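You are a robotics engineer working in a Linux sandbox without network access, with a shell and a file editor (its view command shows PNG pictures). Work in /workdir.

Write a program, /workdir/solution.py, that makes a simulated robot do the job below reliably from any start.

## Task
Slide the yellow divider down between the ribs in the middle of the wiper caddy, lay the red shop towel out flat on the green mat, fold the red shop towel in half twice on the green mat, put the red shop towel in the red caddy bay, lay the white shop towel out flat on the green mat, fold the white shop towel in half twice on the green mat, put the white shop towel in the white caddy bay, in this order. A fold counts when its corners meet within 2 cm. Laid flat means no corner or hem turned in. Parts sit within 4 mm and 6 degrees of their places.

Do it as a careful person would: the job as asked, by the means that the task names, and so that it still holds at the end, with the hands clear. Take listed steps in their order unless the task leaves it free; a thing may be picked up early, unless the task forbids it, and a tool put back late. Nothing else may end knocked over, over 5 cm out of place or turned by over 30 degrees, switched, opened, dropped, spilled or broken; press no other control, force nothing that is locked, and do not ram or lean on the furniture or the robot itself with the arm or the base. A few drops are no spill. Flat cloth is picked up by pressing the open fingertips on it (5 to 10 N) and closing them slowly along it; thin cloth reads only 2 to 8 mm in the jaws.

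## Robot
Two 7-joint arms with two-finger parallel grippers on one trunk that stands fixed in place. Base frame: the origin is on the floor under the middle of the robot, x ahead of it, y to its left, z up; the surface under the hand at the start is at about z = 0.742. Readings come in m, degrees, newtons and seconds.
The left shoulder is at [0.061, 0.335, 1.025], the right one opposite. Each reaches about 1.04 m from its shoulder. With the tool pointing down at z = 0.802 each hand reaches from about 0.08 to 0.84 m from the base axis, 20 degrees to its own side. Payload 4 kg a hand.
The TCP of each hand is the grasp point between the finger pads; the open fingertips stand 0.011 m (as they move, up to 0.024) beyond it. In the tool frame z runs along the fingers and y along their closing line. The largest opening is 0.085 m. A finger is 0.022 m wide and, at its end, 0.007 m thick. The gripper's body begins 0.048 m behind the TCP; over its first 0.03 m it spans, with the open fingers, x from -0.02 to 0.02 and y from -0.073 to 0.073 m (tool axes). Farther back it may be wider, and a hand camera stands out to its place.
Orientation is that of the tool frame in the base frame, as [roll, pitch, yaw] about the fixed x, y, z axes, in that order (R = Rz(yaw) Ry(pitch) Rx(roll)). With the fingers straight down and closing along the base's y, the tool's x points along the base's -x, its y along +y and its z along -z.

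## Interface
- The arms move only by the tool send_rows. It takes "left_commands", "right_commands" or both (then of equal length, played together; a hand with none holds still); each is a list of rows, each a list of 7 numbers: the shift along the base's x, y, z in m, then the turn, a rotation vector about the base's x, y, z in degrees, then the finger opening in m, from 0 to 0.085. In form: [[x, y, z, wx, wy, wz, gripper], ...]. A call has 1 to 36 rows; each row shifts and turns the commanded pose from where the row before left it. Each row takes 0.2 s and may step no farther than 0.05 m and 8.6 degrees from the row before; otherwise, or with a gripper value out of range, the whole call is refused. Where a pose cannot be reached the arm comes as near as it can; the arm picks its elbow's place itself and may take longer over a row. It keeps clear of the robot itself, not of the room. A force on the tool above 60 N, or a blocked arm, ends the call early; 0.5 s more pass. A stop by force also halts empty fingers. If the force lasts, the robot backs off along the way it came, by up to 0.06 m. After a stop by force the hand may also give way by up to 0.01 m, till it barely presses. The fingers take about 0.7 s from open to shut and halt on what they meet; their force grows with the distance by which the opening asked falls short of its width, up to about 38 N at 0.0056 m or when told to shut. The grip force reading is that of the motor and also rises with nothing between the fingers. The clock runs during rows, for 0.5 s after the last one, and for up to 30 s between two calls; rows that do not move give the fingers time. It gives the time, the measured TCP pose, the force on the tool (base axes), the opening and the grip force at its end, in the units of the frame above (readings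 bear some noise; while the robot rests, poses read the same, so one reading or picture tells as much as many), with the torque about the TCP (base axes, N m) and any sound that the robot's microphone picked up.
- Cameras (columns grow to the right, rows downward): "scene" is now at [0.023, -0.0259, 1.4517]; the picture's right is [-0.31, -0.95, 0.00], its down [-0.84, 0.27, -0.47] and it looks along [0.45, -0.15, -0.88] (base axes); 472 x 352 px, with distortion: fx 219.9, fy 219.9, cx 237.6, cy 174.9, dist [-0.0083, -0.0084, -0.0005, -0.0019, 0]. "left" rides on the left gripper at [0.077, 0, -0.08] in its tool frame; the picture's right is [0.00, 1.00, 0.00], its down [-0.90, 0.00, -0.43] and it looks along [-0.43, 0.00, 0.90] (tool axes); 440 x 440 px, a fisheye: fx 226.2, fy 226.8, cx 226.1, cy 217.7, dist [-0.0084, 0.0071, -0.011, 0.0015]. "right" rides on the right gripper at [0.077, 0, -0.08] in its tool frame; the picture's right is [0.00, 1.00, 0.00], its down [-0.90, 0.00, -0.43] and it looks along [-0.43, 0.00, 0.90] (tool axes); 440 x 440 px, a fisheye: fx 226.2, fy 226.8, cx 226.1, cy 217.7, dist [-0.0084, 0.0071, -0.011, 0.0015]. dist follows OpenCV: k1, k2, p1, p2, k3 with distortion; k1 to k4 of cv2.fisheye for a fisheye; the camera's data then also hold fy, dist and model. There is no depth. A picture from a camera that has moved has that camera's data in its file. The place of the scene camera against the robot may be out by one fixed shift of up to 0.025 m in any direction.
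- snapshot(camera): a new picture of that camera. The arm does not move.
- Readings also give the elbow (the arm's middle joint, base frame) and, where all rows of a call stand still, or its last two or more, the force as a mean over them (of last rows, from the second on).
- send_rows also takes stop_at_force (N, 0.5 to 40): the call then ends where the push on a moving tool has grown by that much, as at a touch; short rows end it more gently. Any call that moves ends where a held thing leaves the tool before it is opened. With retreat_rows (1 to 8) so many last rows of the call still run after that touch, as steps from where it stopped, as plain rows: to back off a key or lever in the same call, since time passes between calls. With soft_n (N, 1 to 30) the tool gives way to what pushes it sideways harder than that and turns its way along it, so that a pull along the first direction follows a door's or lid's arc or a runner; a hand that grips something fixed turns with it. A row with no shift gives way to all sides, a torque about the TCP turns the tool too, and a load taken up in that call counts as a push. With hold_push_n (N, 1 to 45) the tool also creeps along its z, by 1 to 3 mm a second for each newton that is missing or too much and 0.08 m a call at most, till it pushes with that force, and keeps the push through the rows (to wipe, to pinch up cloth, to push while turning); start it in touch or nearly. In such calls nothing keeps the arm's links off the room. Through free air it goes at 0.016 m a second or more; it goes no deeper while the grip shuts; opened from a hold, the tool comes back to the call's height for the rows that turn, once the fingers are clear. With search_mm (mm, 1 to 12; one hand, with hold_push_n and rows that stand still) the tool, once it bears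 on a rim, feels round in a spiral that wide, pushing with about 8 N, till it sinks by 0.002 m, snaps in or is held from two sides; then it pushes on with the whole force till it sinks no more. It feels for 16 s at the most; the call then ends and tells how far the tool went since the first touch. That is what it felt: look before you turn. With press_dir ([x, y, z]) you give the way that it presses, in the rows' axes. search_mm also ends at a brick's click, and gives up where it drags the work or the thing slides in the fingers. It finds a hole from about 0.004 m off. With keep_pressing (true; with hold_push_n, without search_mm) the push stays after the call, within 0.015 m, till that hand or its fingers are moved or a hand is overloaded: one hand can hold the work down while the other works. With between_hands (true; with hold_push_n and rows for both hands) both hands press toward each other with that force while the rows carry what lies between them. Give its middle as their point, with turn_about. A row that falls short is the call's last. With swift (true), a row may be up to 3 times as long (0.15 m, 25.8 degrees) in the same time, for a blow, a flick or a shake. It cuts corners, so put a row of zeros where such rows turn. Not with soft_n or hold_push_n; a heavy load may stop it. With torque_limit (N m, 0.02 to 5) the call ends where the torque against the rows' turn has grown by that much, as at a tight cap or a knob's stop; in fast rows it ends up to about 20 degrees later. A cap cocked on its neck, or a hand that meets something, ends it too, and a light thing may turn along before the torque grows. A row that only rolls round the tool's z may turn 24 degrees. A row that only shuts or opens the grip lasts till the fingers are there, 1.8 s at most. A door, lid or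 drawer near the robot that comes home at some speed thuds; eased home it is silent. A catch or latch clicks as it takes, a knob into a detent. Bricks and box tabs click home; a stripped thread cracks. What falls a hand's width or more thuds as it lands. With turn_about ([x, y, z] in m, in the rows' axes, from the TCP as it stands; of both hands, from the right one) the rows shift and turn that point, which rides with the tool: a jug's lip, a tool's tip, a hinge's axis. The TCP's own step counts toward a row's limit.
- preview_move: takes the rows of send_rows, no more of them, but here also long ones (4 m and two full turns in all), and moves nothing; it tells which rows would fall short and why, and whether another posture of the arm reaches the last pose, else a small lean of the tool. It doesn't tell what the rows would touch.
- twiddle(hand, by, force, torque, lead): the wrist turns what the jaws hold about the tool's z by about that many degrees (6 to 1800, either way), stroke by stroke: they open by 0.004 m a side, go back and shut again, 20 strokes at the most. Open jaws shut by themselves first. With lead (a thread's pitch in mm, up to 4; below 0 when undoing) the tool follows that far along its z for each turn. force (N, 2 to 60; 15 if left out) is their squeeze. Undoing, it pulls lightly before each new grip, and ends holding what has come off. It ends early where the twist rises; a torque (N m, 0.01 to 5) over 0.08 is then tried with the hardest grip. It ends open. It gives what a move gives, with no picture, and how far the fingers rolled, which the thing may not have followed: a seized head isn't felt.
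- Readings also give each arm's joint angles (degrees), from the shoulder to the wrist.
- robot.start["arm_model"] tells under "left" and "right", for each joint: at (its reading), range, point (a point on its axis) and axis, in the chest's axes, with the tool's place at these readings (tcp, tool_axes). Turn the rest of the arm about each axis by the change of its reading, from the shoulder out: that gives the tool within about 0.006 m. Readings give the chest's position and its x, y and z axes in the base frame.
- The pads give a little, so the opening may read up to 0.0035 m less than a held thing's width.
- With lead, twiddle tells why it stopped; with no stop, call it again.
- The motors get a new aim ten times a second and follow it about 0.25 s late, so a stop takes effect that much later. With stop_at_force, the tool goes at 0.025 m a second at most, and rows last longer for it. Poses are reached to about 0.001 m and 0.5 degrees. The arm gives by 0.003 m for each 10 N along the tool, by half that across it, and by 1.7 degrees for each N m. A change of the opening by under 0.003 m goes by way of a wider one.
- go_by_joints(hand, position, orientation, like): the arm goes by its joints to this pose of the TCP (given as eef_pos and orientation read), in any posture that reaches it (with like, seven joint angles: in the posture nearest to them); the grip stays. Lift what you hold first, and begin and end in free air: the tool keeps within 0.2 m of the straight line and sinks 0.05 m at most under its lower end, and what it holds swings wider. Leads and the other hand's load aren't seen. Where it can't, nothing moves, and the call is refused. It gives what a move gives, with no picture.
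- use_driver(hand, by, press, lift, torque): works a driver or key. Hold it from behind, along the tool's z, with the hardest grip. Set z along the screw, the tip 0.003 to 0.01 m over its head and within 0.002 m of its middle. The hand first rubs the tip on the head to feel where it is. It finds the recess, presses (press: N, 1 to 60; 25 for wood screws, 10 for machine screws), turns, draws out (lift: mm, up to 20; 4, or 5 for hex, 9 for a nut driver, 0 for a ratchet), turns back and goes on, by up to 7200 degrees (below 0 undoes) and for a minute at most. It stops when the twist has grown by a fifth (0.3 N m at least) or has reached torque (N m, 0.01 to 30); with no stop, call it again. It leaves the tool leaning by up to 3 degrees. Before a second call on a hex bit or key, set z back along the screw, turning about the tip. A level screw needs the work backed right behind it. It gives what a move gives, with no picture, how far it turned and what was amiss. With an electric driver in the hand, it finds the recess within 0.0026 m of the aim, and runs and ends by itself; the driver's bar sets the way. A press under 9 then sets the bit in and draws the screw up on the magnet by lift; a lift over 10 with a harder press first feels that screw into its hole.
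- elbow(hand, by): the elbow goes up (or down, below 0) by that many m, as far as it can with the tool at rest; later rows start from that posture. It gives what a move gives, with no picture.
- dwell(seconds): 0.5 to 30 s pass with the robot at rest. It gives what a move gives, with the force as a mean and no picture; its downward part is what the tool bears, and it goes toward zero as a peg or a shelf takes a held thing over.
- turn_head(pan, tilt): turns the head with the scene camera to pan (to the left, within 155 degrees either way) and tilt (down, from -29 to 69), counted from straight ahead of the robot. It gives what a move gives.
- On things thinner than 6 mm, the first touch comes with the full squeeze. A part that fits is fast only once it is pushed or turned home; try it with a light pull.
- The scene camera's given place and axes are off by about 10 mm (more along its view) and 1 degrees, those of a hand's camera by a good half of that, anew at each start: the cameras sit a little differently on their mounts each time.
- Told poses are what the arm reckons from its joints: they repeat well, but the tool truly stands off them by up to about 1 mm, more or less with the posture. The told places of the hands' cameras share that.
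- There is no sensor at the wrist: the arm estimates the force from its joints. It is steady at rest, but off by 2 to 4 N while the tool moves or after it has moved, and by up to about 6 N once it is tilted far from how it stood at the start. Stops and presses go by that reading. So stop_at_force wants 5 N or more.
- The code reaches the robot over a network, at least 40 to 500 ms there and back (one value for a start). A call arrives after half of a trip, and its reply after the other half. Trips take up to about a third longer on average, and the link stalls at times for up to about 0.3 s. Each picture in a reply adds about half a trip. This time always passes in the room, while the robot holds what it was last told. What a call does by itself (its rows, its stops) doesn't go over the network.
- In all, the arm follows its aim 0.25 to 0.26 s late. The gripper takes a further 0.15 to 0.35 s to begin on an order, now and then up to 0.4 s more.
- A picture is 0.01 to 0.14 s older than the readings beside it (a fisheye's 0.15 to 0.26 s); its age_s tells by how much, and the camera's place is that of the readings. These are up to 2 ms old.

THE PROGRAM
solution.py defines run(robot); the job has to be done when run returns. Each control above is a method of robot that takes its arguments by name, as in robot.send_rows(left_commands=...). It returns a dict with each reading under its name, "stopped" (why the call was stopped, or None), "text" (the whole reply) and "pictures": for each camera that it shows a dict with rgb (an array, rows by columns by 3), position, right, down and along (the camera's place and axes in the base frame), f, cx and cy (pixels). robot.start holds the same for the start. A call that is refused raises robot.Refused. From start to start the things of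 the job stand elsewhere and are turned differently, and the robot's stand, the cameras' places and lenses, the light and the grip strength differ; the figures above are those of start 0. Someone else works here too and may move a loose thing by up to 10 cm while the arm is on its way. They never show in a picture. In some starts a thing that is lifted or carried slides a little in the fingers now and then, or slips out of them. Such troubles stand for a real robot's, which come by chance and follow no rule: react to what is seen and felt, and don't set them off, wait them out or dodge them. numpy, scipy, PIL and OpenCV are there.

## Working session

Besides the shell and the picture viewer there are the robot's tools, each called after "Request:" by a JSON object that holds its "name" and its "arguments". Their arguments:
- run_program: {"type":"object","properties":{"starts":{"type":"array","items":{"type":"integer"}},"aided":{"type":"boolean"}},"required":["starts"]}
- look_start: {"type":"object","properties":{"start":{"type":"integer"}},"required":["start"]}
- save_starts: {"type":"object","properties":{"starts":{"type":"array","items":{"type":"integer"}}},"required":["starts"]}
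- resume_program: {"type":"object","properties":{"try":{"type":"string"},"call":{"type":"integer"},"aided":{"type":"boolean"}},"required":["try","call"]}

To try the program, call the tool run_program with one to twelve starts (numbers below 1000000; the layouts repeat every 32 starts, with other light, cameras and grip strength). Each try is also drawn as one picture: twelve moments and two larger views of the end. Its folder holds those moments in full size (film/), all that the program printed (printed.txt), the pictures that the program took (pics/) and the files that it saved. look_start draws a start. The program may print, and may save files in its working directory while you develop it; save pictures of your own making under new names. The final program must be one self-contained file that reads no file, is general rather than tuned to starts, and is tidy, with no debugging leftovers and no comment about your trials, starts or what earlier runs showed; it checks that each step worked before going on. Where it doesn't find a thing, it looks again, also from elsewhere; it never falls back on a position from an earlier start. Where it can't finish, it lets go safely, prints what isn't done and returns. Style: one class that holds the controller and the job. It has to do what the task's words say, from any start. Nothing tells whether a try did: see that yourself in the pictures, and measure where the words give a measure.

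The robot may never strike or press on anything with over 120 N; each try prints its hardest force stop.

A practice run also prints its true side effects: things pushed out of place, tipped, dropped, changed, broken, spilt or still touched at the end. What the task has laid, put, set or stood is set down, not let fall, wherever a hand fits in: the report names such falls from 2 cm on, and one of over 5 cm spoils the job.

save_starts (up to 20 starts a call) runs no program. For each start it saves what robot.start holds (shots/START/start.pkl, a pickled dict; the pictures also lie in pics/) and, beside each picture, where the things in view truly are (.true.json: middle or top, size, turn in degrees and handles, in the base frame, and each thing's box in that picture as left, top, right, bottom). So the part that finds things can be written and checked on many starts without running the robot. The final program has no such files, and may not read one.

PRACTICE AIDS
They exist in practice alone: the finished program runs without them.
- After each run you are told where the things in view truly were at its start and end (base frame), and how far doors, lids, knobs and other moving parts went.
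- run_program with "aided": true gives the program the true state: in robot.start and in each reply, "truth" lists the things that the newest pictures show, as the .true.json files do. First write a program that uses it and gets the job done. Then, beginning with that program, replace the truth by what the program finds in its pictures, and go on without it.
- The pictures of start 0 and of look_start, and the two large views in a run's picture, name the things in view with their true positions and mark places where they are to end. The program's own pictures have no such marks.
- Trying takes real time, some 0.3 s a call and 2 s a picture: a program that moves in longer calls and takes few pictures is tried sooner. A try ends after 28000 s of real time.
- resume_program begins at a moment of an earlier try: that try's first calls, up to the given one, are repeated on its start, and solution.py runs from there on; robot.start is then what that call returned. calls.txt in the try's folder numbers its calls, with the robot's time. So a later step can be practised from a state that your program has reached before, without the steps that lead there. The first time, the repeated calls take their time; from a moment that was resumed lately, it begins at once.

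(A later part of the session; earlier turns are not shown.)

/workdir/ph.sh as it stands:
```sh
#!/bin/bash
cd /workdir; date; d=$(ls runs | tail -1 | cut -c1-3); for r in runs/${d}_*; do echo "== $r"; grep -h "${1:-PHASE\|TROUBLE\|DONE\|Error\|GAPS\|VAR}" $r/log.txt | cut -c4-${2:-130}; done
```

```bash
cd /workdir && ./ph.sh 'PHASE F\|PHASE pinched\|PHASE taken\|PHASE relaid\|PHASE stowed\|TROUBLE\|Error\|VAR\|>> hem_ahead' 250 | sed "s/PHASE //; s/>> hem_ahead.*=/hem/" | cut -c1-130
```

```text
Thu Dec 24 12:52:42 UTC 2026
== runs/095_start0
VAR {'UNTWIST': (1.8, 1.8), 'HEM_OVERLAP': 0.006}
F1 max 5 x [ -1  -1   4  -1] y [-150 -148 148 150] z [  5   4   1   2] at [439 -112] top 0.755 0.52 gap 85.1 85.1
hem -0.0045
pinched max 259 x [-11 -14  14  12] y [-130 -126 126 128] z [  4   3   1   2] at [434 -104] top 0.768 0.43 gap 2.1 2.1
F2 max 14 x [ -2   4   2  -4] y [ -8   1   5   2] z [  1   1   2   4] at [452 -12] top 0.77 0.26 gap 85.1 84.7
VAR grip (0.07, 0.008, 3.0, 14, 0.012, 1.0)
taken max 12 x [  0   2   0  -4] y [ -6   2   6  -0] z [  1   1   1   5] at [444 -14] top 0.785 0.21 gap 85.1 2.8
relaid max 49 x [ 24  -6  -6 -12] y [ 20  -8  -1 -12] z [  1   1   1   3] at [434 -80] top 0.777 0.25 gap 85.1 85.1
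== runs/095_start1
VAR {'UNTWIST': (1.8, 3.5), 'HEM_OVERLAP': 0.006}
F1 max 8 x [ -6  -2   3   6] y [-148 -152 147 154] z [  3   1   1   2] at [445 -58] top 0.759 0.52 gap 85.1 85.1
hem -0.0055
pinched max 261 x [ -6  -2  -2  10] y [-120 -132 123 129] z [  2   1   1   3] at [448 -60] top 0.78 0.42 gap 2.0 2.3
F2 max 31 x [ 15   1 -15  -2] y [-11   4  -4  11] z [  0   1   1   1] at [472 -22] top 0.773 0.26 gap 85.1 85.1
VAR grip (0.06, 0.008, 8.0, 10, 0.012, 1.0)
taken max 29 x [ 15   3 -13  -5] y [ -8   7  -2   3] z [  0   1   1   3] at [479  -2] top 0.771 0.22 gap 85.1 2.3
relaid max 38 x [  9  18 -16 -10] y [ -5  10  -7   2] z [  1   2   1   4] at [456 -60] top 0.773 0.24 gap 85.1 85.1
== runs/095_start13
VAR {'UNTWIST': (1.8, 1.8), 'HEM_OVERLAP': 0.008}
F1 max 6 x [ -2   2   0  -0] y [-152 -146 150 148] z [  1   1   1   1] at [440 -48] top 0.755 0.52 gap 84.8 85.3
hem 0.0000
pinched max 278 x [-30   8  14   6] y [-100 -148 130 118] z [  1   1   1   1] at [438 -40] top 0.768 0.46 gap 0.8 1.9
pinched max 271 x [-30   8  20   1] y [-86 -142 129 100] z [  1   1   1   1] at [433 -37] top 0.772 0.45 gap 2.4 1.9
F2 max 69 x [-34  14  19   0] y [-26  15  18  -7] z [  1   1   2   1] at [445 -21] top 0.768 0.29 gap 85.3 85.3
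== runs/095_start14
VAR {'UNTWIST': (1.8, 1.8), 'HEM_OVERLAP': 0.006}
F1 max 4 x [  1   1  -1  -0] y [-150 -148 148 152] z [  1   1   1   1] at [438 -20] top 0.754 0.51 gap 85.3 85.3
hem -0.0065
pinched max 266 x [  2   2  -3  -1] y [-133 -130 129 133] z [  2   1   1   1] at [440 -19] top 0.77 0.45 gap 2.0 1.5
F2 max 29 x [-13  -5   3  15] y [ -5   2   2   1] z [  1   3   3   3] at [456  11] top 0.769 0.26 gap 85.3 85.3
VAR grip (0.07, 0.012, 6.0, 10, 0.025, 1.0)
taken max 26 x [-12  -2   2  14] y [ -4   5   0  -1] z [  1   2   3   3] at [454  21] top 0.778 0.22 gap 85.3 2.7
relaid max 36 x [ -8   1 -14  21] y [  4   7 -10  -1] z [  1   4   1   5] at [451 -11] top 0.782 0.24 gap 85.3 84.8
== runs/095_start15
VAR {'UNTWIST': (1.8, 3.5), 'HEM_OVERLAP': 0.008}
F1 max 13 x [ -6  -4  10  -2] y [-153 -146 153 147] z [  1   1   1   2] at [444 -112] top 0.756 0.51 gap 85.3 85.3
hem -0.0061
pinched max 273 x [-11  -2  12   0] y [-125 -138 135 128] z [  1   1   1   2] at [446 -109] top 0.765 0.45 gap 2.0 1.5
F2 max 166 x [-76  74  76 -76] y [-23 -10  44 -11] z [  1   1   1   1] at [528   4] top 0.785 0.34 gap 84.8 85.3
== runs/095_start16
VAR {'UNTWIST': (1.8, 3.5), 'HEM_OVERLAP': 0.008}
F1 max 3 x [  0  -1   0   1] y [-151 -148 148 150] z [  1   1   1   1] at [439 -47] top 0.754 0.52 gap 84.7 85.1
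hem -0.0060
pinched max 260 x [  2   8  -6  -4] y [-126 -130 127 130] z [  1   1   1   1] at [438 -49] top 0.76 0.45 gap 3.5 3.3
F2 max 20 x [-10  -4   8   6] y [ -4  -2   4   1] z [  1   3   2   3] at [456 -11] top 0.756 0.28 gap 84.7 85.1
VAR grip (0.07, 0.012, 6.0, 10, 0.025, 1.0)
taken max 21 x [-11  -4   8   8] y [  0   2   7  -9] z [  1   4   4   4] at [467  25] top 0.764 0.24 gap 84.7 3.5
relaid max 61 x [-21 -15  -3  40] y [ -1   1   7  -6] z [  1   4   3   5] at [462 -35] top 0.769 0.26 gap 84.7 84.7
== runs/095_start17
VAR {'UNTWIST': (1.8, 1.8), 'HEM_OVERLAP': 0.006}
F1 max 5 x [  0   4   0  -4] y [-151 -148 148 150] z [  6   4   1   2] at [440 -34] top 0.755 0.52 gap 84.7 85.1
hem -0.0055
pinched max 270 x [ -4  -2   4   2] y [-135 -132 131 135] z [  4   2   1   2] at [442 -32] top 0.768 0.44 gap 2.5 2.1
F2 max 18 x [ -3  10  -0  -6] y [-10   2   4   3] z [  1   1   1   3] at [454 -10] top 0.771 0.26 gap 85.1 85.1
VAR grip (0.06, 0.008, 8.0, 10, 0.012, 1.0)
taken max 17 x [ -3   9  -1  -6] y [-10   2   4   2] z [  1   1   1   2] at [446   4] top 0.783 0.23 gap 85.1 10.1
relaid max 31 x [  2   8   8 -18] y [  2   5   6 -12] z [  1   1   3   1] at [454 -51] top 0.765 0.28 gap 85.1 85.1
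VAR grip (0.07, 0.012, 6.0, 10, 0.025, 1.0)
taken max 35 x [  4   9   6 -19] y [  4   7   4 -14] z [  1   1   2   1] at [453 -40] top 0.779 0.24 gap 85.1 2.5
relaid max 35 x [  5   6   5 -15] y [ 13   6  -4 -16] z [  1   2   2   1] at [449 -61] top 0.761 0.27 gap 85.1 84.7
== runs/095_start2
VAR {'UNTWIST': (1.8, 3.5), 'HEM_OVERLAP': 0.006}
F1 max 15 x [  0  -0   4  -4] y [-154 -139 148 146] z [  1   1   2   3] at [442 -47] top 0.756 0.5 gap 84.8 85.1
hem -0.0061
pinched max 262 x [  3   5   2 -10] y [-128 -120 134 116] z [  1   1   3   2] at [441 -48] top 0.767 0.44 gap 2.9 2.3
F2 max 48 x [-14 -11  19   7] y [ -8 -18  20   6] z [  1   4   3   3] at [443 -26] top 0.762 0.28 gap 84.8 85.1
== runs/095_start3
VAR {'UNTWIST': (1.8, 1.8), 'HEM_OVERLAP': 0.008}
F1 max 4 x [ -1   2   0  -1] y [-151 -149 149 152] z [  1   1   1   2] at [438 -50] top 0.754 0.52 gap 84.8 85.3
hem -0.0050
pinched max 254 x [  1   2  -1  -2] y [-127 -127 127 127] z [  1   1   1   2] at [434 -48] top 0.766 0.45 gap 2.4 1.6
F2 max 23 x [-12  -4   6  10] y [ -4   2   2   0] z [  1   3   3   4] at [450 -14] top 0.76 0.27 gap 85.3 84.8
VAR grip (0.07, 0.008, 3.0, 14, 0.012, 1.0)
taken max 41 x [-16  -9   1  25] y [ -3   1   3  -1] z [  1   3   4   6] at [451 -10] top 0.782 0.22 gap 85.3 4.8
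relaid max 46 x [-18 -14   4  28] y [  3  -6   1   2] z [  1   3   8   8] at [454 -65] top 0.774 0.25 gap 85.3 85.3
== runs/095_start5
VAR {'UNTWIST': (1.8, 3.5), 'HEM_OVERLAP': 0.006}
F1 max 4 x [ -1  -1   3  -0] y [-150 -147 147 150] z [  1   1   1   1] at [441 -49] top 0.754 0.52 gap 84.7 85.3
hem -0.0040
pinched max 262 x [  1   7  -3  -5] y [-128 -132 129 130] z [  1   1   1   1] at [442 -51] top 0.762 0.44 gap 3.1 2.0
F2 max 30 x [-15 -11  14  11] y [ -6  -0   4   2] z [  1   3   3   3] at [460 -12] top 0.767 0.28 gap 85.3 85.3
VAR grip (0.07, 0.008, 3.0, 14, 0.012, 1.0)
taken max 32 x [-17 -11  14  14] y [ -4   2   4  -1] z [  1   5   3   4] at [461  -8] top 0.78 0.22 gap 85.3 5.4
relaid max 41 x [-19 -17  14  21] y [  5  -2  -2  -1] z [  1   4   4   5] at [459 -63] top 0.776 0.27 gap 85.3 84.7
== runs/095_start7
VAR {'UNTWIST': (1.8, 1.8), 'HEM_OVERLAP': 0.008}
F1 max 6 x [ -6  -1   4   4] y [-150 -150 146 152] z [  6   5   1   2] at [444 -58] top 0.759 0.51 gap 85.1 85.1
hem -0.0055
pinched max 269 x [ -7  -2   2   8] y [-133 -133 130 136] z [  5   4   1   2] at [449 -59] top 0.766 0.44 gap 2.3 1.9
F2 max 17 x [  1   9  -3  -6] y [ -6  -3   5   5] z [  1   1   1   3] at [472 -11] top 0.777 0.26 gap 85.1 85.1
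VAR grip (0.07, 0.012, 6.0, 10, 0.025, 1.0)
taken max 19 x [  2  10  -3  -9] y [ -4  -2   5   1] z [  1   1   1   3] at [472   7] top 0.777 0.23 gap 85.1 9.5
relaid max 112 x [-11  31  31 -50] y [ -5   5  38 -39] z [  3   1   1   1] at [453 -42] top 0.79 0.27 gap 85.1 85.1
== runs/095_start9
VAR {'UNTWIST': (1.8, 3.5), 'HEM_OVERLAP': 0.008}
F1 max 8 x [ -1   1   1  -1] y [-154 -146 150 150] z [  2   1   3   5] at [441 -48] top 0.755 0.52 gap 85.2 85.2
hem 0.0010
pinched max 282 x [-13  11   4  -1] y [-127 -141 141 127] z [  1   1   4   4] at [446 -47] top 0.763 0.46 gap 1.6 1.9
F2 max 84 x [-44  23  32 -11] y [-14   4  20 -10] z [  1   1   8   4] at [484   0] top 0.773 0.3 gap 85.2 84.8
```

```bash
cd /workdir && wc -l src/*.py && cat src/00_head.py src/70_fold.py src/80_job.py src/90_run.py
```

```text
   92 src/00_head.py
  184 src/10_motion.py
  153 src/20_camera.py
   90 src/30_mat.py
  116 src/40_divider.py
  245 src/41_divider.py
   87 src/50_towel.py
  316 src/60_spread.py
  146 src/70_fold.py
   56 src/80_job.py
    4 src/90_run.py
 1489 total
"""Fits the divider into the wiper caddy, then spreads, folds and stows both shop towels."""
import itertools

import cv2
import numpy as np
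from scipy.ndimage import gaussian_filter1d
from scipy.optimize import least_squares
from scipy.spatial.transform import Rotation

HANDS = ("left", "right")
SIDE = {"left": 1.0, "right": -1.0}
OTHER = {"left": "right", "right": "left"}

# The robot (m). A pose is [x, y, z, yaw, lean x, lean y, opening]: the yaw turns the hand that
# points straight down, and the lean (degrees) tips its wrist toward +x or +y.
SHOULDER = np.array([0.06, 0.33, 1.025])
WRIST_TO_TCP = 0.31
WRIST_RANGE = (0.275, 0.718)
POINTING_DOWN = Rotation.from_euler("xyz", [180, 0, 180], degrees=True)
PARKED_JOINTS = [-30.0, 21.0, 0.0, 87.0, 0.0, 72.0, 120.0]
DOWN = [0.0, 0.0, -1.0]
OPEN = 0.085
FINGERTIP = 0.024
FINGER_WIDTH = 0.022

# The things (m).
MAT_Z = 0.742
TABLE_Z = MAT_Z - 0.002
TRAVEL_Z = MAT_Z + 0.13
MAT_SIZE = np.array([0.365, 0.4])
TOWEL_SIDE = 0.298
TOUCH_Z = MAT_Z + FINGERTIP + 0.003
PINCH_GAP = 0.045
TAIL = 0.014
LANDING = (30.0, 0.004)
# How each fold's line is held: both hands' lean away from the other and turn against the line,
# how far each draws it out, and how far the hems are dragged when it is laid down.
FIRST_FOLD = {"leans": (0.0, 0.0), "hang": (0.0, 0.0), "turns": (0.0, -180.0), "taut": 0.004, "drag": 0.03}
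SECOND_FOLD = {"leans": (27.0, 6.0), "hang": (27.0, 6.0), "turns": (-180.0, -360.0), "taut": 0.002, "drag": 0.05}
STRIPE_SHARE = 0.3
SKEW = {"red": 0.012, "white": -0.003}
UNTWIST = (1.8, 1.8)
HEM_OVERLAP = 0.0065
SIDE_INSET = 0.014
HEM_INSET = 0.01
CREASE_INSET = 0.018
STRAIGHTEN = 1.5
STOW_TILT = 1.5
STOW_PUSH = 14.0
FOLD_TILT = 30.0
STOW_GAP = 0.04
STOW_BEYOND = 0.007
STOW_ASIDE = 0.012
STOW_DRIFT = 1.1
STOW_LEAN = 25.0
SQUEEZE_STEP = 0.005
DIVIDER_SIZE = np.array([0.194, 0.006, 0.06])
DIVIDER_CORNERS = np.array(list(itertools.product((-0.5, 0.5), repeat=3))) * DIVIDER_SIZE
# How freely a fit shifts (m) and turns (degrees) the divider on its length, thickness and height.
STANDING = np.array([0.03, 0.03, 0.0003, 0.2, 0.2, 10.0])
LOOSE = np.array([0.03, 0.03, 0.03, 30.0, 15.0, 15.0])
HELD = np.array([0.02, 0.003, 0.0001, 0.1, 0.05, 1.0])
SEATED = np.array([0.003, 0.0005, 0.02, 0.1, 3.0, 0.1])
CADDY_FLOOR_Z = TABLE_Z + 0.004
CADDY_RIM_Z = TABLE_Z + 0.045
SEATED_Z = CADDY_FLOOR_Z + DIVIDER_SIZE[2] / 2
CADDY_SIZE = np.array([0.4, 0.204])
BAY_OFFSET = 0.1
LABEL_SIZE = np.array([0.165, 0.17])

# Colours as log(R/G) and log(B/G), counted from the table top's.
TABLE_TINT = np.array([0.2, -0.28])
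TINTS = (("table", (0.0, 0.0)), ("green", (-0.57, 0.04)), ("red", (0.5, 0.22)),
         ("white", (-0.18, 0.26)), ("yellow", (0.03, -0.8)), ("yellow", (-0.17, -0.27)))


class TowelJob:
    """Moves the two arms, reads their cameras and does the job step by step.

    A step that goes wrong raises RuntimeError; the caller makes the hands safe and tries again.
    """

    def __init__(self, robot):
        self.robot = robot
        self.now = robot.start
        self.aim = {hand: self.measured(hand, 0.0, OPEN) for hand in HANDS}
        self.mount_error = {hand: np.zeros(6) for hand in HANDS}
        self.survey = []
        self.mat = None
        self.caddy = None
        self.towel_view = None


    # ------------------------------------------------------------------ folding

    def is_folded(self, outline, times):
        """Whether the outline is that of the towel folded neatly so many times on the mat."""
        if times == 0:
            return self.unevenness(outline) < 1.45
        size = np.sort(self.box_of(outline)[1])
        share = self.area_of(outline) * 2 ** times / TOWEL_SIDE ** 2
        excess = size - TOWEL_SIDE * np.array([0.5, 1 / times])
        return excess.min() > -0.02 and excess.max() < 0.03 and 0.85 < share < 1.15 and self.overhang(outline) < 0.0

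    def line_grasps(self, outline, ends, insets, hold, twists=(0.0, 0.0)):
        """The pinches at both ends of a fold's line, this far inside the outline and turned against that line."""
        lying, grasps = self.nearest_turn(self.bearing(ends[0] - ends[1]), 135.0), {}
        for hand, end, inset, lean, turn in zip(HANDS, ends, insets, hold["leans"], np.add(hold["turns"], twists)):
            at = end + SIDE[hand] * (self.depth_in(outline, end) - inset) * self.unit(lying)
            grasps[hand] = self.touching(hand, at, [lying + turn], PINCH_GAP, -lean)
        return grasps

    def halve(self, lying, crease, along, way, hold):
        """Lifts the towel by the line between both hands, at the bearing `lying`, till its halves hang
        together. Trails them over the mat, to the left of that line (way 1) or to its right (way -1),
        so that it lands at `crease` with the bearing `along`."""
        tips = [self.tip_of(self.aim[hand])[:2] for hand in HANDS]
        start, half = np.mean(tips, axis=0), np.linalg.norm(tips[0] - tips[1]) / 2 + hold["taut"]
        drop = (TOWEL_SIDE - PINCH_GAP) / 2

        def poses(middle, line, height, tilt=0.0, gap=0.0):
            return {hand: self.reach(hand, [*(middle + SIDE[hand] * half * self.unit(line)), TOUCH_Z + height + 0.0002 * abs(lean)],
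                                     line + turn, gap, way * tilt * self.unit(line + 90) + SIDE[hand] * lean * self.unit(line))
                    for hand, lean, turn in zip(HANDS, hold["hang"], hold["turns"])}

        def trailing(behind, height, gap=0.0):
            return poses(crease - way * (behind + PINCH_GAP / 2) * self.unit(along + 90), along, height, FOLD_TILT, gap)

        self.attempt({**poses(start, lying, 0.04), "step": 0.012}, {**poses(start, lying, drop + 0.015), "step": 0.02})
        self.carry({**trailing(hold["drag"] + drop + 0.04, drop + 0.03), "step": 0.025}, {"rows": 3})
        self.carry({**trailing(hold["drag"] + drop + 0.01, drop), "step": 0.012}, {**trailing(drop, drop - 0.016), "step": 0.012},
                   {**trailing(drop / 2 + 0.025, drop / 2 + 0.003), "step": 0.015}, {**trailing(0.04, 0.025), "step": 0.015},
                   {**trailing(0.015, 0.012), "step": 0.012}, {**trailing(0.0, 0.006), "step": 0.01})
        self.let_go({**trailing(0.0, 0.009, 0.021), "rows": 3, "ramp": True}, {**trailing(-0.028, 0.042, 0.021), "step": 0.01})
        self.move(self.raised(HANDS, 0.07))
        self.fly(left=self.parking("left"))

    def on_stripe(self, edge, inward):
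        """Where the towel's printed middle stripe meets its edge near this point, in the last view of it."""
        along = self.unit(self.bearing(inward) + 90)
        offsets, deep = np.meshgrid(np.arange(-0.024, 0.024, 0.0005), np.arange(0.012, 0.045, 0.002))
        places = edge + offsets[..., None] * along + deep[..., None] * inward
        rgb, _ = self.sample(self.towel_view, np.dstack([places, np.full(deep.shape, MAT_Z + 0.002)]))
        shade = np.log(rgb[..., 0] + 3.0).mean(axis=0)
        darkness = (gaussian_filter1d(shade, 8) - gaussian_filter1d(shade, 2)) * (np.abs(offsets[0]) < 0.011)
        return edge + (offsets[0, np.argmax(darkness)] if darkness.max() > 0.01 else 0.0) * along

    def fold_once(self, colour, outline):
        """Halves the flat towel into a strip that runs from left to right, with its hems toward the robot."""
        outline = self.set_skew(colour, outline, SKEW[colour])
        far_left, near_left, near_right, far_right = self.corners_of(outline)
        across = self.bearing(far_left + far_right - near_left - near_right) + 90
        ends = [(1 - STRIPE_SHARE) * end + STRIPE_SHARE * self.on_stripe(end, -SIDE[hand] * self.unit(across))
                for hand, end in zip(HANDS, ((far_left + near_left) / 2, (far_right + near_right) / 2))]
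        self.pinch(colour, outline, self.line_grasps(outline, ends, (SIDE_INSET, SIDE_INSET), FIRST_FOLD))
        middle = self.on_mat(np.clip(0.52 - self.mat[0], -0.08, 0.08), np.clip(-0.04 - self.mat[1], -0.02, 0.02))
        crease = middle + TOWEL_SIDE / 4 * self.unit(self.mat[2])
        self.halve(self.bearing(ends[0] - ends[1]), crease, self.mat[2] + 90, -1, FIRST_FOLD)
        return self.locate_towel(colour, middle, 0.3)

    def middle_line(self, outline):
        """The middles of a strip's near and far edge, also where it lies askew, and the bearing across it."""
        middle, size, turn = self.box_of(outline, 180.0)
        axes = np.array([self.unit(turn), self.unit(turn + 90)])
        deep, sideways = axes @ (outline - middle).T
        edges = [(np.abs(deep) < 0.06) & (side * sideways > 0.1) for side in (1, -1)]
        line = np.mean([np.polyfit(deep[edge], sideways[edge], 1) for edge in edges], axis=0)
        crease = (deep < -0.05) & (np.abs(sideways) < 0.13)
        across = turn - np.degrees(np.polyfit(sideways[crease], deep[crease], 1)[0])
        return [middle + np.array([end, np.polyval(line, end)]) @ axes for end in (size[0] / 2, -size[0] / 2)], across

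    def hem_ahead(self, point, inward):
        """How far inward of this point the left hand's camera sees the cloth begin. Where the hem
        stands off the mat it seems farther away than it is, so its nearer parts count."""
        depths, aside = np.meshgrid(np.arange(-0.025, 0.04, 0.0005), np.arange(-0.036, 0.037, 0.002))
        places = point + depths[..., None] * inward + aside[..., None] * self.unit(self.bearing(inward) + 90)
        rgb, _ = self.sample(self.shoot("left"), np.dstack([places, np.full(depths.shape, MAT_Z + 0.002)]))
        redness = self.tint(rgb)[..., 0]
        cloth = redness > (np.median(redness[:, :12]) + np.percentile(redness, 85)) / 2
        return np.clip(np.percentile(depths[0, np.argmax(cloth, axis=1)], 30), -0.012, 0.003)

    def pinch_strip(self, colour, outline, ends, across):
        """Pinches a strip at both ends of its middle line. A pinch is sure only of the layer that it touches,
        so the left hand leans and sets the edges of its fingertips on the rim of the lower one."""
        lying = self.nearest_turn(self.bearing(ends[0] - ends[1]), 180.0)
        slant = self.nearest_turn(across, lying, 180.0) - lying
        grasps = self.line_grasps(outline, ends, (HEM_INSET, CREASE_INSET), SECOND_FOLD, slant * np.array(UNTWIST))
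        self.hover(colour, outline, grasps)
        inward = self.unit(grasps["left"][3])
        edge = self.tip_of(grasps["left"])[:2] - 0.45 * FINGER_WIDTH * inward
        grasps["left"] = self.altered(grasps["left"], by=(self.hem_ahead(edge, inward) + HEM_OVERLAP) * inward)
        self.take_up(outline, grasps)

    def fold_again(self, colour, outline):
        """Halves the strip into a square whose new crease faces the caddy."""
        ends, across = self.middle_line(outline)
        lying = self.nearest_turn(self.bearing(ends[0] - ends[1]), 180.0)
        self.pinch_strip(colour, outline, ends, across)
        crease = self.on_mat(np.clip(0.525 - self.mat[0], -0.08, 0.08), np.clip(-0.165 - self.mat[1], -0.152, 0.023))
        self.halve(lying + STRAIGHTEN * (across - lying), crease, self.mat[2] + 180, 1, SECOND_FOLD)
        return self.locate_towel(colour, crease + TOWEL_SIDE / 4 * self.unit(self.mat[2] + 90), 0.22)

    # ------------------------------------------------------------------ stowing

    def bay(self, colour):
        return self.caddy[:2] + BAY_OFFSET * (1 if colour == "red" else -1) * self.unit(self.caddy[2])

    def shift_square(self, colour, outline, goal, heading):
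        """Lifts the folded towel by its last crease and trails it down so that it lands on `goal`."""
        middle, size, way = self.box_of(outline, self.mat[2] - 90)
        out = self.unit(way)
        edge = middle + size[0] / 2 * out - STOW_ASIDE * self.unit(way + 90)
        edge += self.depth_in(outline, edge) * out
        grasp = self.touching("right", edge - (STOW_GAP / 2 - STOW_BEYOND) * out, [way - 90], STOW_GAP, tilt=STOW_TILT * out)
        self.pinch(colour, outline, {"right": grasp}, STOW_PUSH, -STOW_DRIFT * (STOW_GAP / 2 - 0.003) * out)
        start = self.tip_of(self.aim["right"])[:2]
        ahead, aside = (start - middle) @ out, (start - middle) @ self.unit(way + 90)
        drop = ahead + 0.08

        def pose(at, turn, height, lean=0.0, gap=0.0):
            return {"right": self.reach("right", [*at, TOUCH_Z + height], turn - 90, gap, lean * self.unit(turn))}

        def trailing(behind, *rest):
            return pose(goal + (ahead - behind) * self.unit(heading) + aside * self.unit(heading + 90), heading, *rest)

        self.carry({**pose(start - 0.005 * out, way, 0.04), "step": 0.012},
                   {**pose(start - 0.04 * out, way, 0.11), "step": 0.02},
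                   {**pose(start - 0.06 * out, way, drop + 0.035), "step": 0.02})
        self.carry({**trailing(0.19, drop + 0.035, STOW_LEAN), "step": 0.02}, {"rows": 2})
        self.carry({**trailing(0.14, drop, STOW_LEAN), "step": 0.012}, {**trailing(0.07, 0.08, STOW_LEAN), "step": 0.012},
                   {**trailing(0.005, 0.04, STOW_LEAN), "step": 0.012}, {**trailing(-0.016, 0.012, 10.0), "step": 0.008},
                   {**trailing(-0.012, 0.006, 8.0), "step": 0.008})
        self.let_go({**trailing(-0.014, 0.006, 8.0, 0.022), "rows": 5, "ramp": True},
                    {**trailing(-0.026, 0.06, 8.0, 0.022), "step": 0.01})

    def stow(self, colour, outline):
        self.shift_square(colour, outline, self.bay(colour), self.nearest_turn(self.caddy[2], -90.0, 90))
        self.look("right", self.looking_at("right", self.bay(colour), 0.22))

    # ------------------------------------------------------------------ the job

    def get_bearings(self):
        self.find_mat()
        for hand in HANDS:
            self.unwind(hand)
        for hand in HANDS:
            self.calibrate(hand)

    def put_away(self, colour):
        """Spreads, folds and stows a towel. A failed step is repeated if it left the towel as it
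        was; otherwise the towel is spread again."""
        steps = (self.spread, self.fold_once, self.fold_again, self.stow)
        outline, done = self.locate_towel(colour), 0
        for _ in range(20):
            try:
                if done == 3:
                    self.locate_caddy()
                result = steps[done](colour, outline)
                if done == 3:
                    return
                outline, done = result, done + 1
            except RuntimeError as trouble:
                print(f"Taking up the {colour} towel again: {trouble}")
                self.give_up_cloth()
                outline = self.locate_towel(colour, outline.mean(axis=0))
            if done and not self.is_folded(outline, done - 1):
                done = 0
        raise RuntimeError(f"the {colour} towel did not come out neatly folded")

    def withdraw(self):
        """Lets go of what the hands hold and takes them clear of the work."""
        if self.mat is not None:
            self.give_up_cloth()
        try:
            self.fly(**{hand: self.parking(hand) for hand in HANDS})
        except RuntimeError as trouble:
            print(f"The hands could not be parked: {trouble}")

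    def work(self):
        parts = [("finding the mat", self.get_bearings), ("fitting the divider", self.insert_divider),
                 ("spreading, folding and stowing the red towel", lambda: self.put_away("red")),
                 ("spreading, folding and stowing the white towel", lambda: self.put_away("white"))]
        failures = 0
        while parts and failures < 6:
            name, part = parts[0]
            try:
                part()
                parts, failures = parts[1:], 0
            except (RuntimeError, self.robot.Refused) as trouble:
                print(f"Trouble with {name}: {trouble}")
                failures += 1
                self.withdraw()
        self.withdraw()
        print("Not done: " + "; ".join(name for name, _ in parts) if parts else "The job is done.")


def run(robot):
    TowelJob(robot).work()
```

```bash
cd /workdir && cat dev/b4.py dev/b7.py dev/var.py dev/devbase.py dev/which.py; cat mk.sh ph.sh
```

```text
import random, inspect
G = globals()
LIMIT = 760
def vary(j, **choices):
    picked = {k: random.choice(v) for k, v in choices.items()}
    G.update(picked); j.log('   VAR', picked)
def layers(j, tag):
    t = j.T(j.colour + ' shop towel')
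    if not t: return
    a = 1000 * np.array(t['own_corners'])
    if tag == 'flat':
        m = a.mean(axis=0); ang = np.degrees(np.arctan2(a[:, 1] - m[1], a[:, 0] - m[0]))
        j.order = list(np.argsort(ang))
        j.log('   PHASE flat', j.colour, 't', j.robot.t, 'sides', np.linalg.norm(a - np.roll(a, -1, 0), axis=1).round(), 'diag', np.round([np.linalg.norm(a[0] - a[2]), np.linalg.norm(a[1] - a[3])]), 'z', (a[:, 2] - 742).round(), 'top', t['top_z'], 'open', t['lies_open'])
        return
    a = a[j.order]; d = sorted(np.linalg.norm(p - q) for p, q in itertools.combinations(a, 2)); m = a.mean(axis=0)
    f = lambda v: '[' + ' '.join('%3.0f' % x for x in v) + ']'
    j.log('   PHASE', tag, 'max %.0f' % (d[1] if tag == 'F1' else d[-1]), 'x', f(a[:, 0] - m[0]), 'y', f(a[:, 1] - m[1]), 'z', f(a[:, 2] - 742), 'at', f(m[:2]), 'top', t['top_z'], t['lies_open'], 'gap %.1f %.1f' % (1000 * j.gap('left'), 1000 * j.gap('right')))
def wrap(name, tag=None, after=None, **choices):
    base = getattr(Dev, name)
    def f(s, *a, **k):
        if choices: vary(s, **choices)
        if a and isinstance(a[0], str) and a[0] in ('red', 'white'): s.colour = a[0]
        s.log('   DO', name, 't', s.robot.t)
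        if s.robot.t > LIMIT and name in ('hang_and_lay', 'drag', 'shake_out', 'insert_divider'): raise TimeoutError
        try: r = base(s, *a, **k)
        except RuntimeError as e:
            s.log('   TROUBLE in', name, e); raise
        if tag: layers(s, tag)
        if after: after(s)
        return r
    setattr(Dev, name, f)
def carry(s, *legs):
    who, up = [f.function for f in inspect.stack(0)[1:3]]
    second = who == 'halve' and up == 'fold_again'
    if second and len(legs) == 4: s.shoot('right'); s.shoot('left'); layers(s, 'pinched')
    if who == 'stow' and len(legs) == 3: s.shoot('right'); layers(s, 'taken')
    TowelJob.carry(s, *legs)
    if who == 'stow': s.shoot('right'); layers(s, {3: 'lifted', 2: 'hung'}.get(len(legs), 'in'))
    if second: s.shoot('right'); layers(s, 'hanging' if len(legs) == 4 else 'laid')
Dev.carry = carry
def squeeze(s, *a, **k):
    if inspect.stack(0)[1].function == 'fold_again': s.shoot('right'); layers(s, 'peeled')
    TowelJob.squeeze(s, *a, **k)
Dev.squeeze = squeeze
Dev.unevenness = lambda s, o: s.log('   unevenness =', TowelJob.unevenness(s, o)) or TowelJob.unevenness(s, o)
trace('is_folded', 'divider_is_seated', 'slide_in', 'line_up', 'choose_hold', 'divider_between', 'pick_up_fallen')
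def setup(F1={}, F2={}, ST={}):
    for n in ('hang_and_lay', 'drag', 'shake_out', 'pull_apart', 'insert_divider', 'level_divider', 'stand_up', 'locate_caddy', 'withdraw'): wrap(n)
    wrap('spread', 'flat'); wrap('fold_once', 'F1', **F1); wrap('fold_again', 'F2', **F2); wrap('stow', 'stowed', **ST)
def run(robot):
    j = Dev(robot)
    try:
        j.work()
        j.log('DONE t', j.robot.t)
    except Exception:
        j.log(traceback.format_exc())
        j.withdraw()

LIMIT = 205
def note(s, tag, cam='right'):
    s.shoot(cam); layers(s, tag)
def carry(s, *legs):
    who, up = [f.function for f in inspect.stack(0)[1:3]]
    second = who == 'halve' and up == 'fold_again'
    if who == 'shift_square' and len(legs) == 3: note(s, 'taken')
    TowelJob.carry(s, *legs)
    if second and len(legs) == 2: note(s, 'hanging')
Dev.carry = carry
def squeeze(s, *a, **k):
    f2 = inspect.stack(0)[2].function == 'pinch_strip'
    if f2: s.shoot('left')
    TowelJob.squeeze(s, *a, **k)
    if f2: note(s, 'pinched', 'left')
Dev.squeeze = squeeze
trace('middle_line', 'on_stripe', 'hem_ahead')
WHITE = []
wrap('set_skew', 'flat')
setup()
def spread_of(j):
    a = np.array(j.T(j.colour + ' shop towel')['own_corners'])
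    return max(np.linalg.norm(p - q) for p, q in itertools.combinations(a, 2))
def trials(j, colour, o, k):
    for n in range(TRIALS):
        if spread_of(j) > 0.035 and not MOCK: return
        g = GRIPS[(k + n) % len(GRIPS)]; G.update(zip(('STOW_GAP', 'STOW_BEYOND', 'STOW_TILT', 'STOW_PUSH', 'STOW_ASIDE', 'STOW_DRIFT'), g)); j.log('   VAR grip', g)
        if n == TRIALS - 1 or j.robot.t > LAST: return j.stow(colour, o)
        goal = j.on_mat(np.clip(0.53 - j.mat[0], -0.08, 0.08), np.clip(-0.13 - j.mat[1], -0.09, 0.02))
        j.shift_square(colour, o, goal, j.mat[2] - 90)
        o = j.locate_towel(colour, goal, 0.22); layers(j, 'relaid')
def run(robot):
    j = Dev(robot); k = BATCH.index(which(robot)) if which(robot) in BATCH else 0; colour = j.colour = 'white' if which(robot) in WHITE else 'red'
    picked = {name: v[(k // every) % len(v)] for name, (every, v) in VARY.items()}; G.update(picked); G.update(picked.get('SET', {})); j.log('   VAR', picked)
    try:
        j.get_bearings(); j.locate_caddy()
        o = j.spread(colour, j.locate_towel(colour))
        for step in (j.fold_once, j.fold_again):
            o = step(colour, o)
        trials(j, colour, o, k)
    except Exception:
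        j.log(traceback.format_exc())
TRIALS, LAST, MOCK = 4, 315, False
GRIPS = [(0.07, 0.008, 3.0, 14, 0.012, 1.0), (0.06, 0.008, 8.0, 10, 0.012, 1.0), (0.07, 0.012, 6.0, 10, 0.025, 1.0)]
BATCH = [0,1,7,15,17,2,3,9,14,5,13,16]
WHITE = [2,3,9,14,5,13,16]
VARY = dict(UNTWIST=(1, [(1.8, 1.8), (1.8, 3.5)]), HEM_OVERLAP=(2, [0.006, 0.008]))


import time, traceback, pickle
np.set_printoptions(precision=4, suppress=True, linewidth=220)


class Spy:
    """Counts and logs the robot's calls."""
    def __init__(s, robot, log):
        s._r = robot; s._log = log; s.n = 0; s.start = robot.start; s.Refused = robot.Refused; s.truth = {}; s.t = 0
        s.see(robot.start)
    def see(s, r):
        for t in r.get('truth', []) or []:
            s.truth[t['name']] = t
    def __getattr__(s, name):
        f = getattr(s._r, name)
        def call(**kw):
            r = f(**kw); s.n += 1; s.see(r); s.t = r.get('t', s.t)
            if name != 'snapshot' and 't' in r:
                import inspect
                who = [x.function for x in inspect.stack(0)[1:7] if x.function not in ('attempt', 'move', 'call')][:2]
                out = f"[{s.n}] t={r['t']} {'<'.join(who)}"
                for h in HANDS:
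                    if h + '_commands' in kw or kw.get('hand') == h:
                        out += f" | {h[0]}{len(kw.get(h + '_commands', []))} {r[h+'_eef_pos']} F={r[h+'_wrist_force']} gap={r[h+'_finger_gap']*1000:.1f} g={r[h+'_grasp_force']} j7={r[h+'_joint angles'][6]:.0f}"
                extra = [l for l in r['text'].split('\n') if not l.startswith(('t:', 'left_', 'right_', 'chest', 'head', 'left joints allow', 'right joints allow', 'stops so far'))]
                s._log(out, *(['!!'] + extra if extra else []))
            return r
        return call


class Dev(TowelJob):
    def __init__(s, robot):
        s.logf = open('log.txt', 'w')
        spy = Spy(robot, s.log)
        if 'left_eef_pos' not in robot.start:
            spy.start = spy.dwell(seconds=0.5)
        super().__init__(spy)
        s.shots = 0
    def log(s, *a):
        print(*a, file=s.logf, flush=True)
    def resume(s):
        for h in HANDS:
            g = 0.0 if s.now[h + '_grasp_force'] > 6 else min(OPEN, s.gap(h))
            s.aim[h] = s.measured(h, SIDE[h] * (145 - s.now[h + '_joint angles'][6]), g)
    def shoot(s, camera):
        v = super().shoot(camera)
        s.keep(v)
        return v
    def keep(s, v):
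        import inspect
        who = inspect.stack(0)[2].function
        if who in ('_phase', 'state'): who += '_' + inspect.stack(0)[2].frame.f_locals['tag'].replace(' ', '')
        if who == 'look' and inspect.stack(0)[4].function == 'close_look': who += '_' + inspect.stack(0)[4].frame.f_locals['tag']
        if who == 'look' and inspect.stack(0)[3].function == 'stow': who += '_stowed'
        d = {k: x for k, x in v.items() if k not in ('image', 'free')}
        d.update(truth=dict(s.robot.truth), mount=dict(s.mount_error), mat=s.mat, caddy=s.caddy, gaps={h: s.gap(h) for h in HANDS}, aim={h: s.aim[h].copy() for h in HANDS}, now={k: x for k, x in s.now.items() if k not in ('pictures', 'truth', 'text')}, who=who)
        pickle.dump(d, open(f'v{s.robot.n:04d}_{v["camera"]}_{who}.pkl', 'wb'))
        s.log(f'[{s.robot.n}] shoot', v['camera'], who)
    def locate_towel(s, colour, *a):
        o = super().locate_towel(colour, *a); s.tw(colour, 'seen'); return o
    def T(s, name):
        return s.robot.truth.get(name)
    def tw(s, name, tag=''):
        t = s.T(name + ' shop towel')
        if t:
            s.log('   TRUTH', tag, name, t['own_corners'], 'open', t['lies_open'], 'top', t['top_z'])
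            return np.array(t['own_corners'])


def trace(*names):
    for name in names:
        def make(name):
            base = getattr(TowelJob, name)
            def wrapped(s, *a, **k):
                r = base(s, *a, **k)
                def short(x):
                    if isinstance(x, Rotation): return str(np.round(x.as_euler('xyz', degrees=True), 2))
                    if isinstance(x, (tuple, list)): return '(' + ', '.join(short(y) for y in x) + ')'
                    if isinstance(x, dict): return '{..}'
                    if isinstance(x, np.ndarray) and x.size > 24: return f'<{x.shape}>'
                    if isinstance(x, float): return f'{x:.4f}'
                    return str(x).replace('\n', '')
                s.log(f'   >> {name}{short(a)} = {short(r)}')
                return r
            return wrapped
        setattr(Dev, name, make(name))
STARTS = {0: [0.4483, 0.1056, 1.0644], 1: [0.4152, 0.1977, 1.0816], 2: [0.4117, 0.2041, 1.0783], 3: [0.4648, 0.2818, 1.075], 4: [0.4865, 0.2421, 1.0557], 5: [0.5036, 0.203, 0.9941], 6: [0.4649, 0.2811, 1.0601], 7: [0.4351, 0.15, 1.0672], 8: [0.5326, 0.1048, 1.007], 9: [0.505, 0.2755, 1.0309], 10: [0.507, 0.1956, 1.0284], 11: [0.4424, 0.1254, 1.0382], 12: [0.4249, 0.1749, 1.0634], 13: [0.4826, 0.2495, 1.0455], 14: [0.5162, 0.3409, 0.9929], 15: [0.5327, 0.1052, 1.0098], 16: [0.4899, 0.2349, 1.0527], 17: [0.422, 0.1827, 1.0804], 18: [0.5272, 0.1305, 0.9813], 19: [0.4273, 0.169, 1.0799], 20: [0.4764, 0.2627, 1.0024], 21: [0.5089, 0.1896, 0.9987], 22: [0.4901, 0.2345, 1.0525], 23: [0.3744, 0.0352, 1.012], 24: [0.5093, 0.1885, 1.0417], 25: [0.5026, 0.2041, 1.0075], 26: [0.4301, 0.1629, 1.0677], 27: [0.4487, 0.1005, 1.0349], 28: [0.5146, 0.1744, 1.0076], 29: [0.4425, 0.1242, 1.0508], 30: [0.4855, 0.2443, 1.05],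 31: [0.469, 0.2756, 1.0458]}
def which(robot):
    p = np.array(robot.start['left_eef_pos'])
    return min(STARTS, key=lambda k: np.linalg.norm(p - STARTS[k]))
#!/bin/bash
# mk.sh experiment-files...
cd /workdir; cat src/[0-8]*.py dev/devbase.py dev/which.py "$@" > solution.py; python3 -m py_compile solution.py; date
#!/bin/bash
cd /workdir; date; d=$(ls runs | tail -1 | cut -c1-3); for r in runs/${d}_*; do echo "== $r"; grep -h "${1:-PHASE\|TROUBLE\|DONE\|Error\|GAPS\|VAR}" $r/log.txt | cut -c4-${2:-130}; done
```

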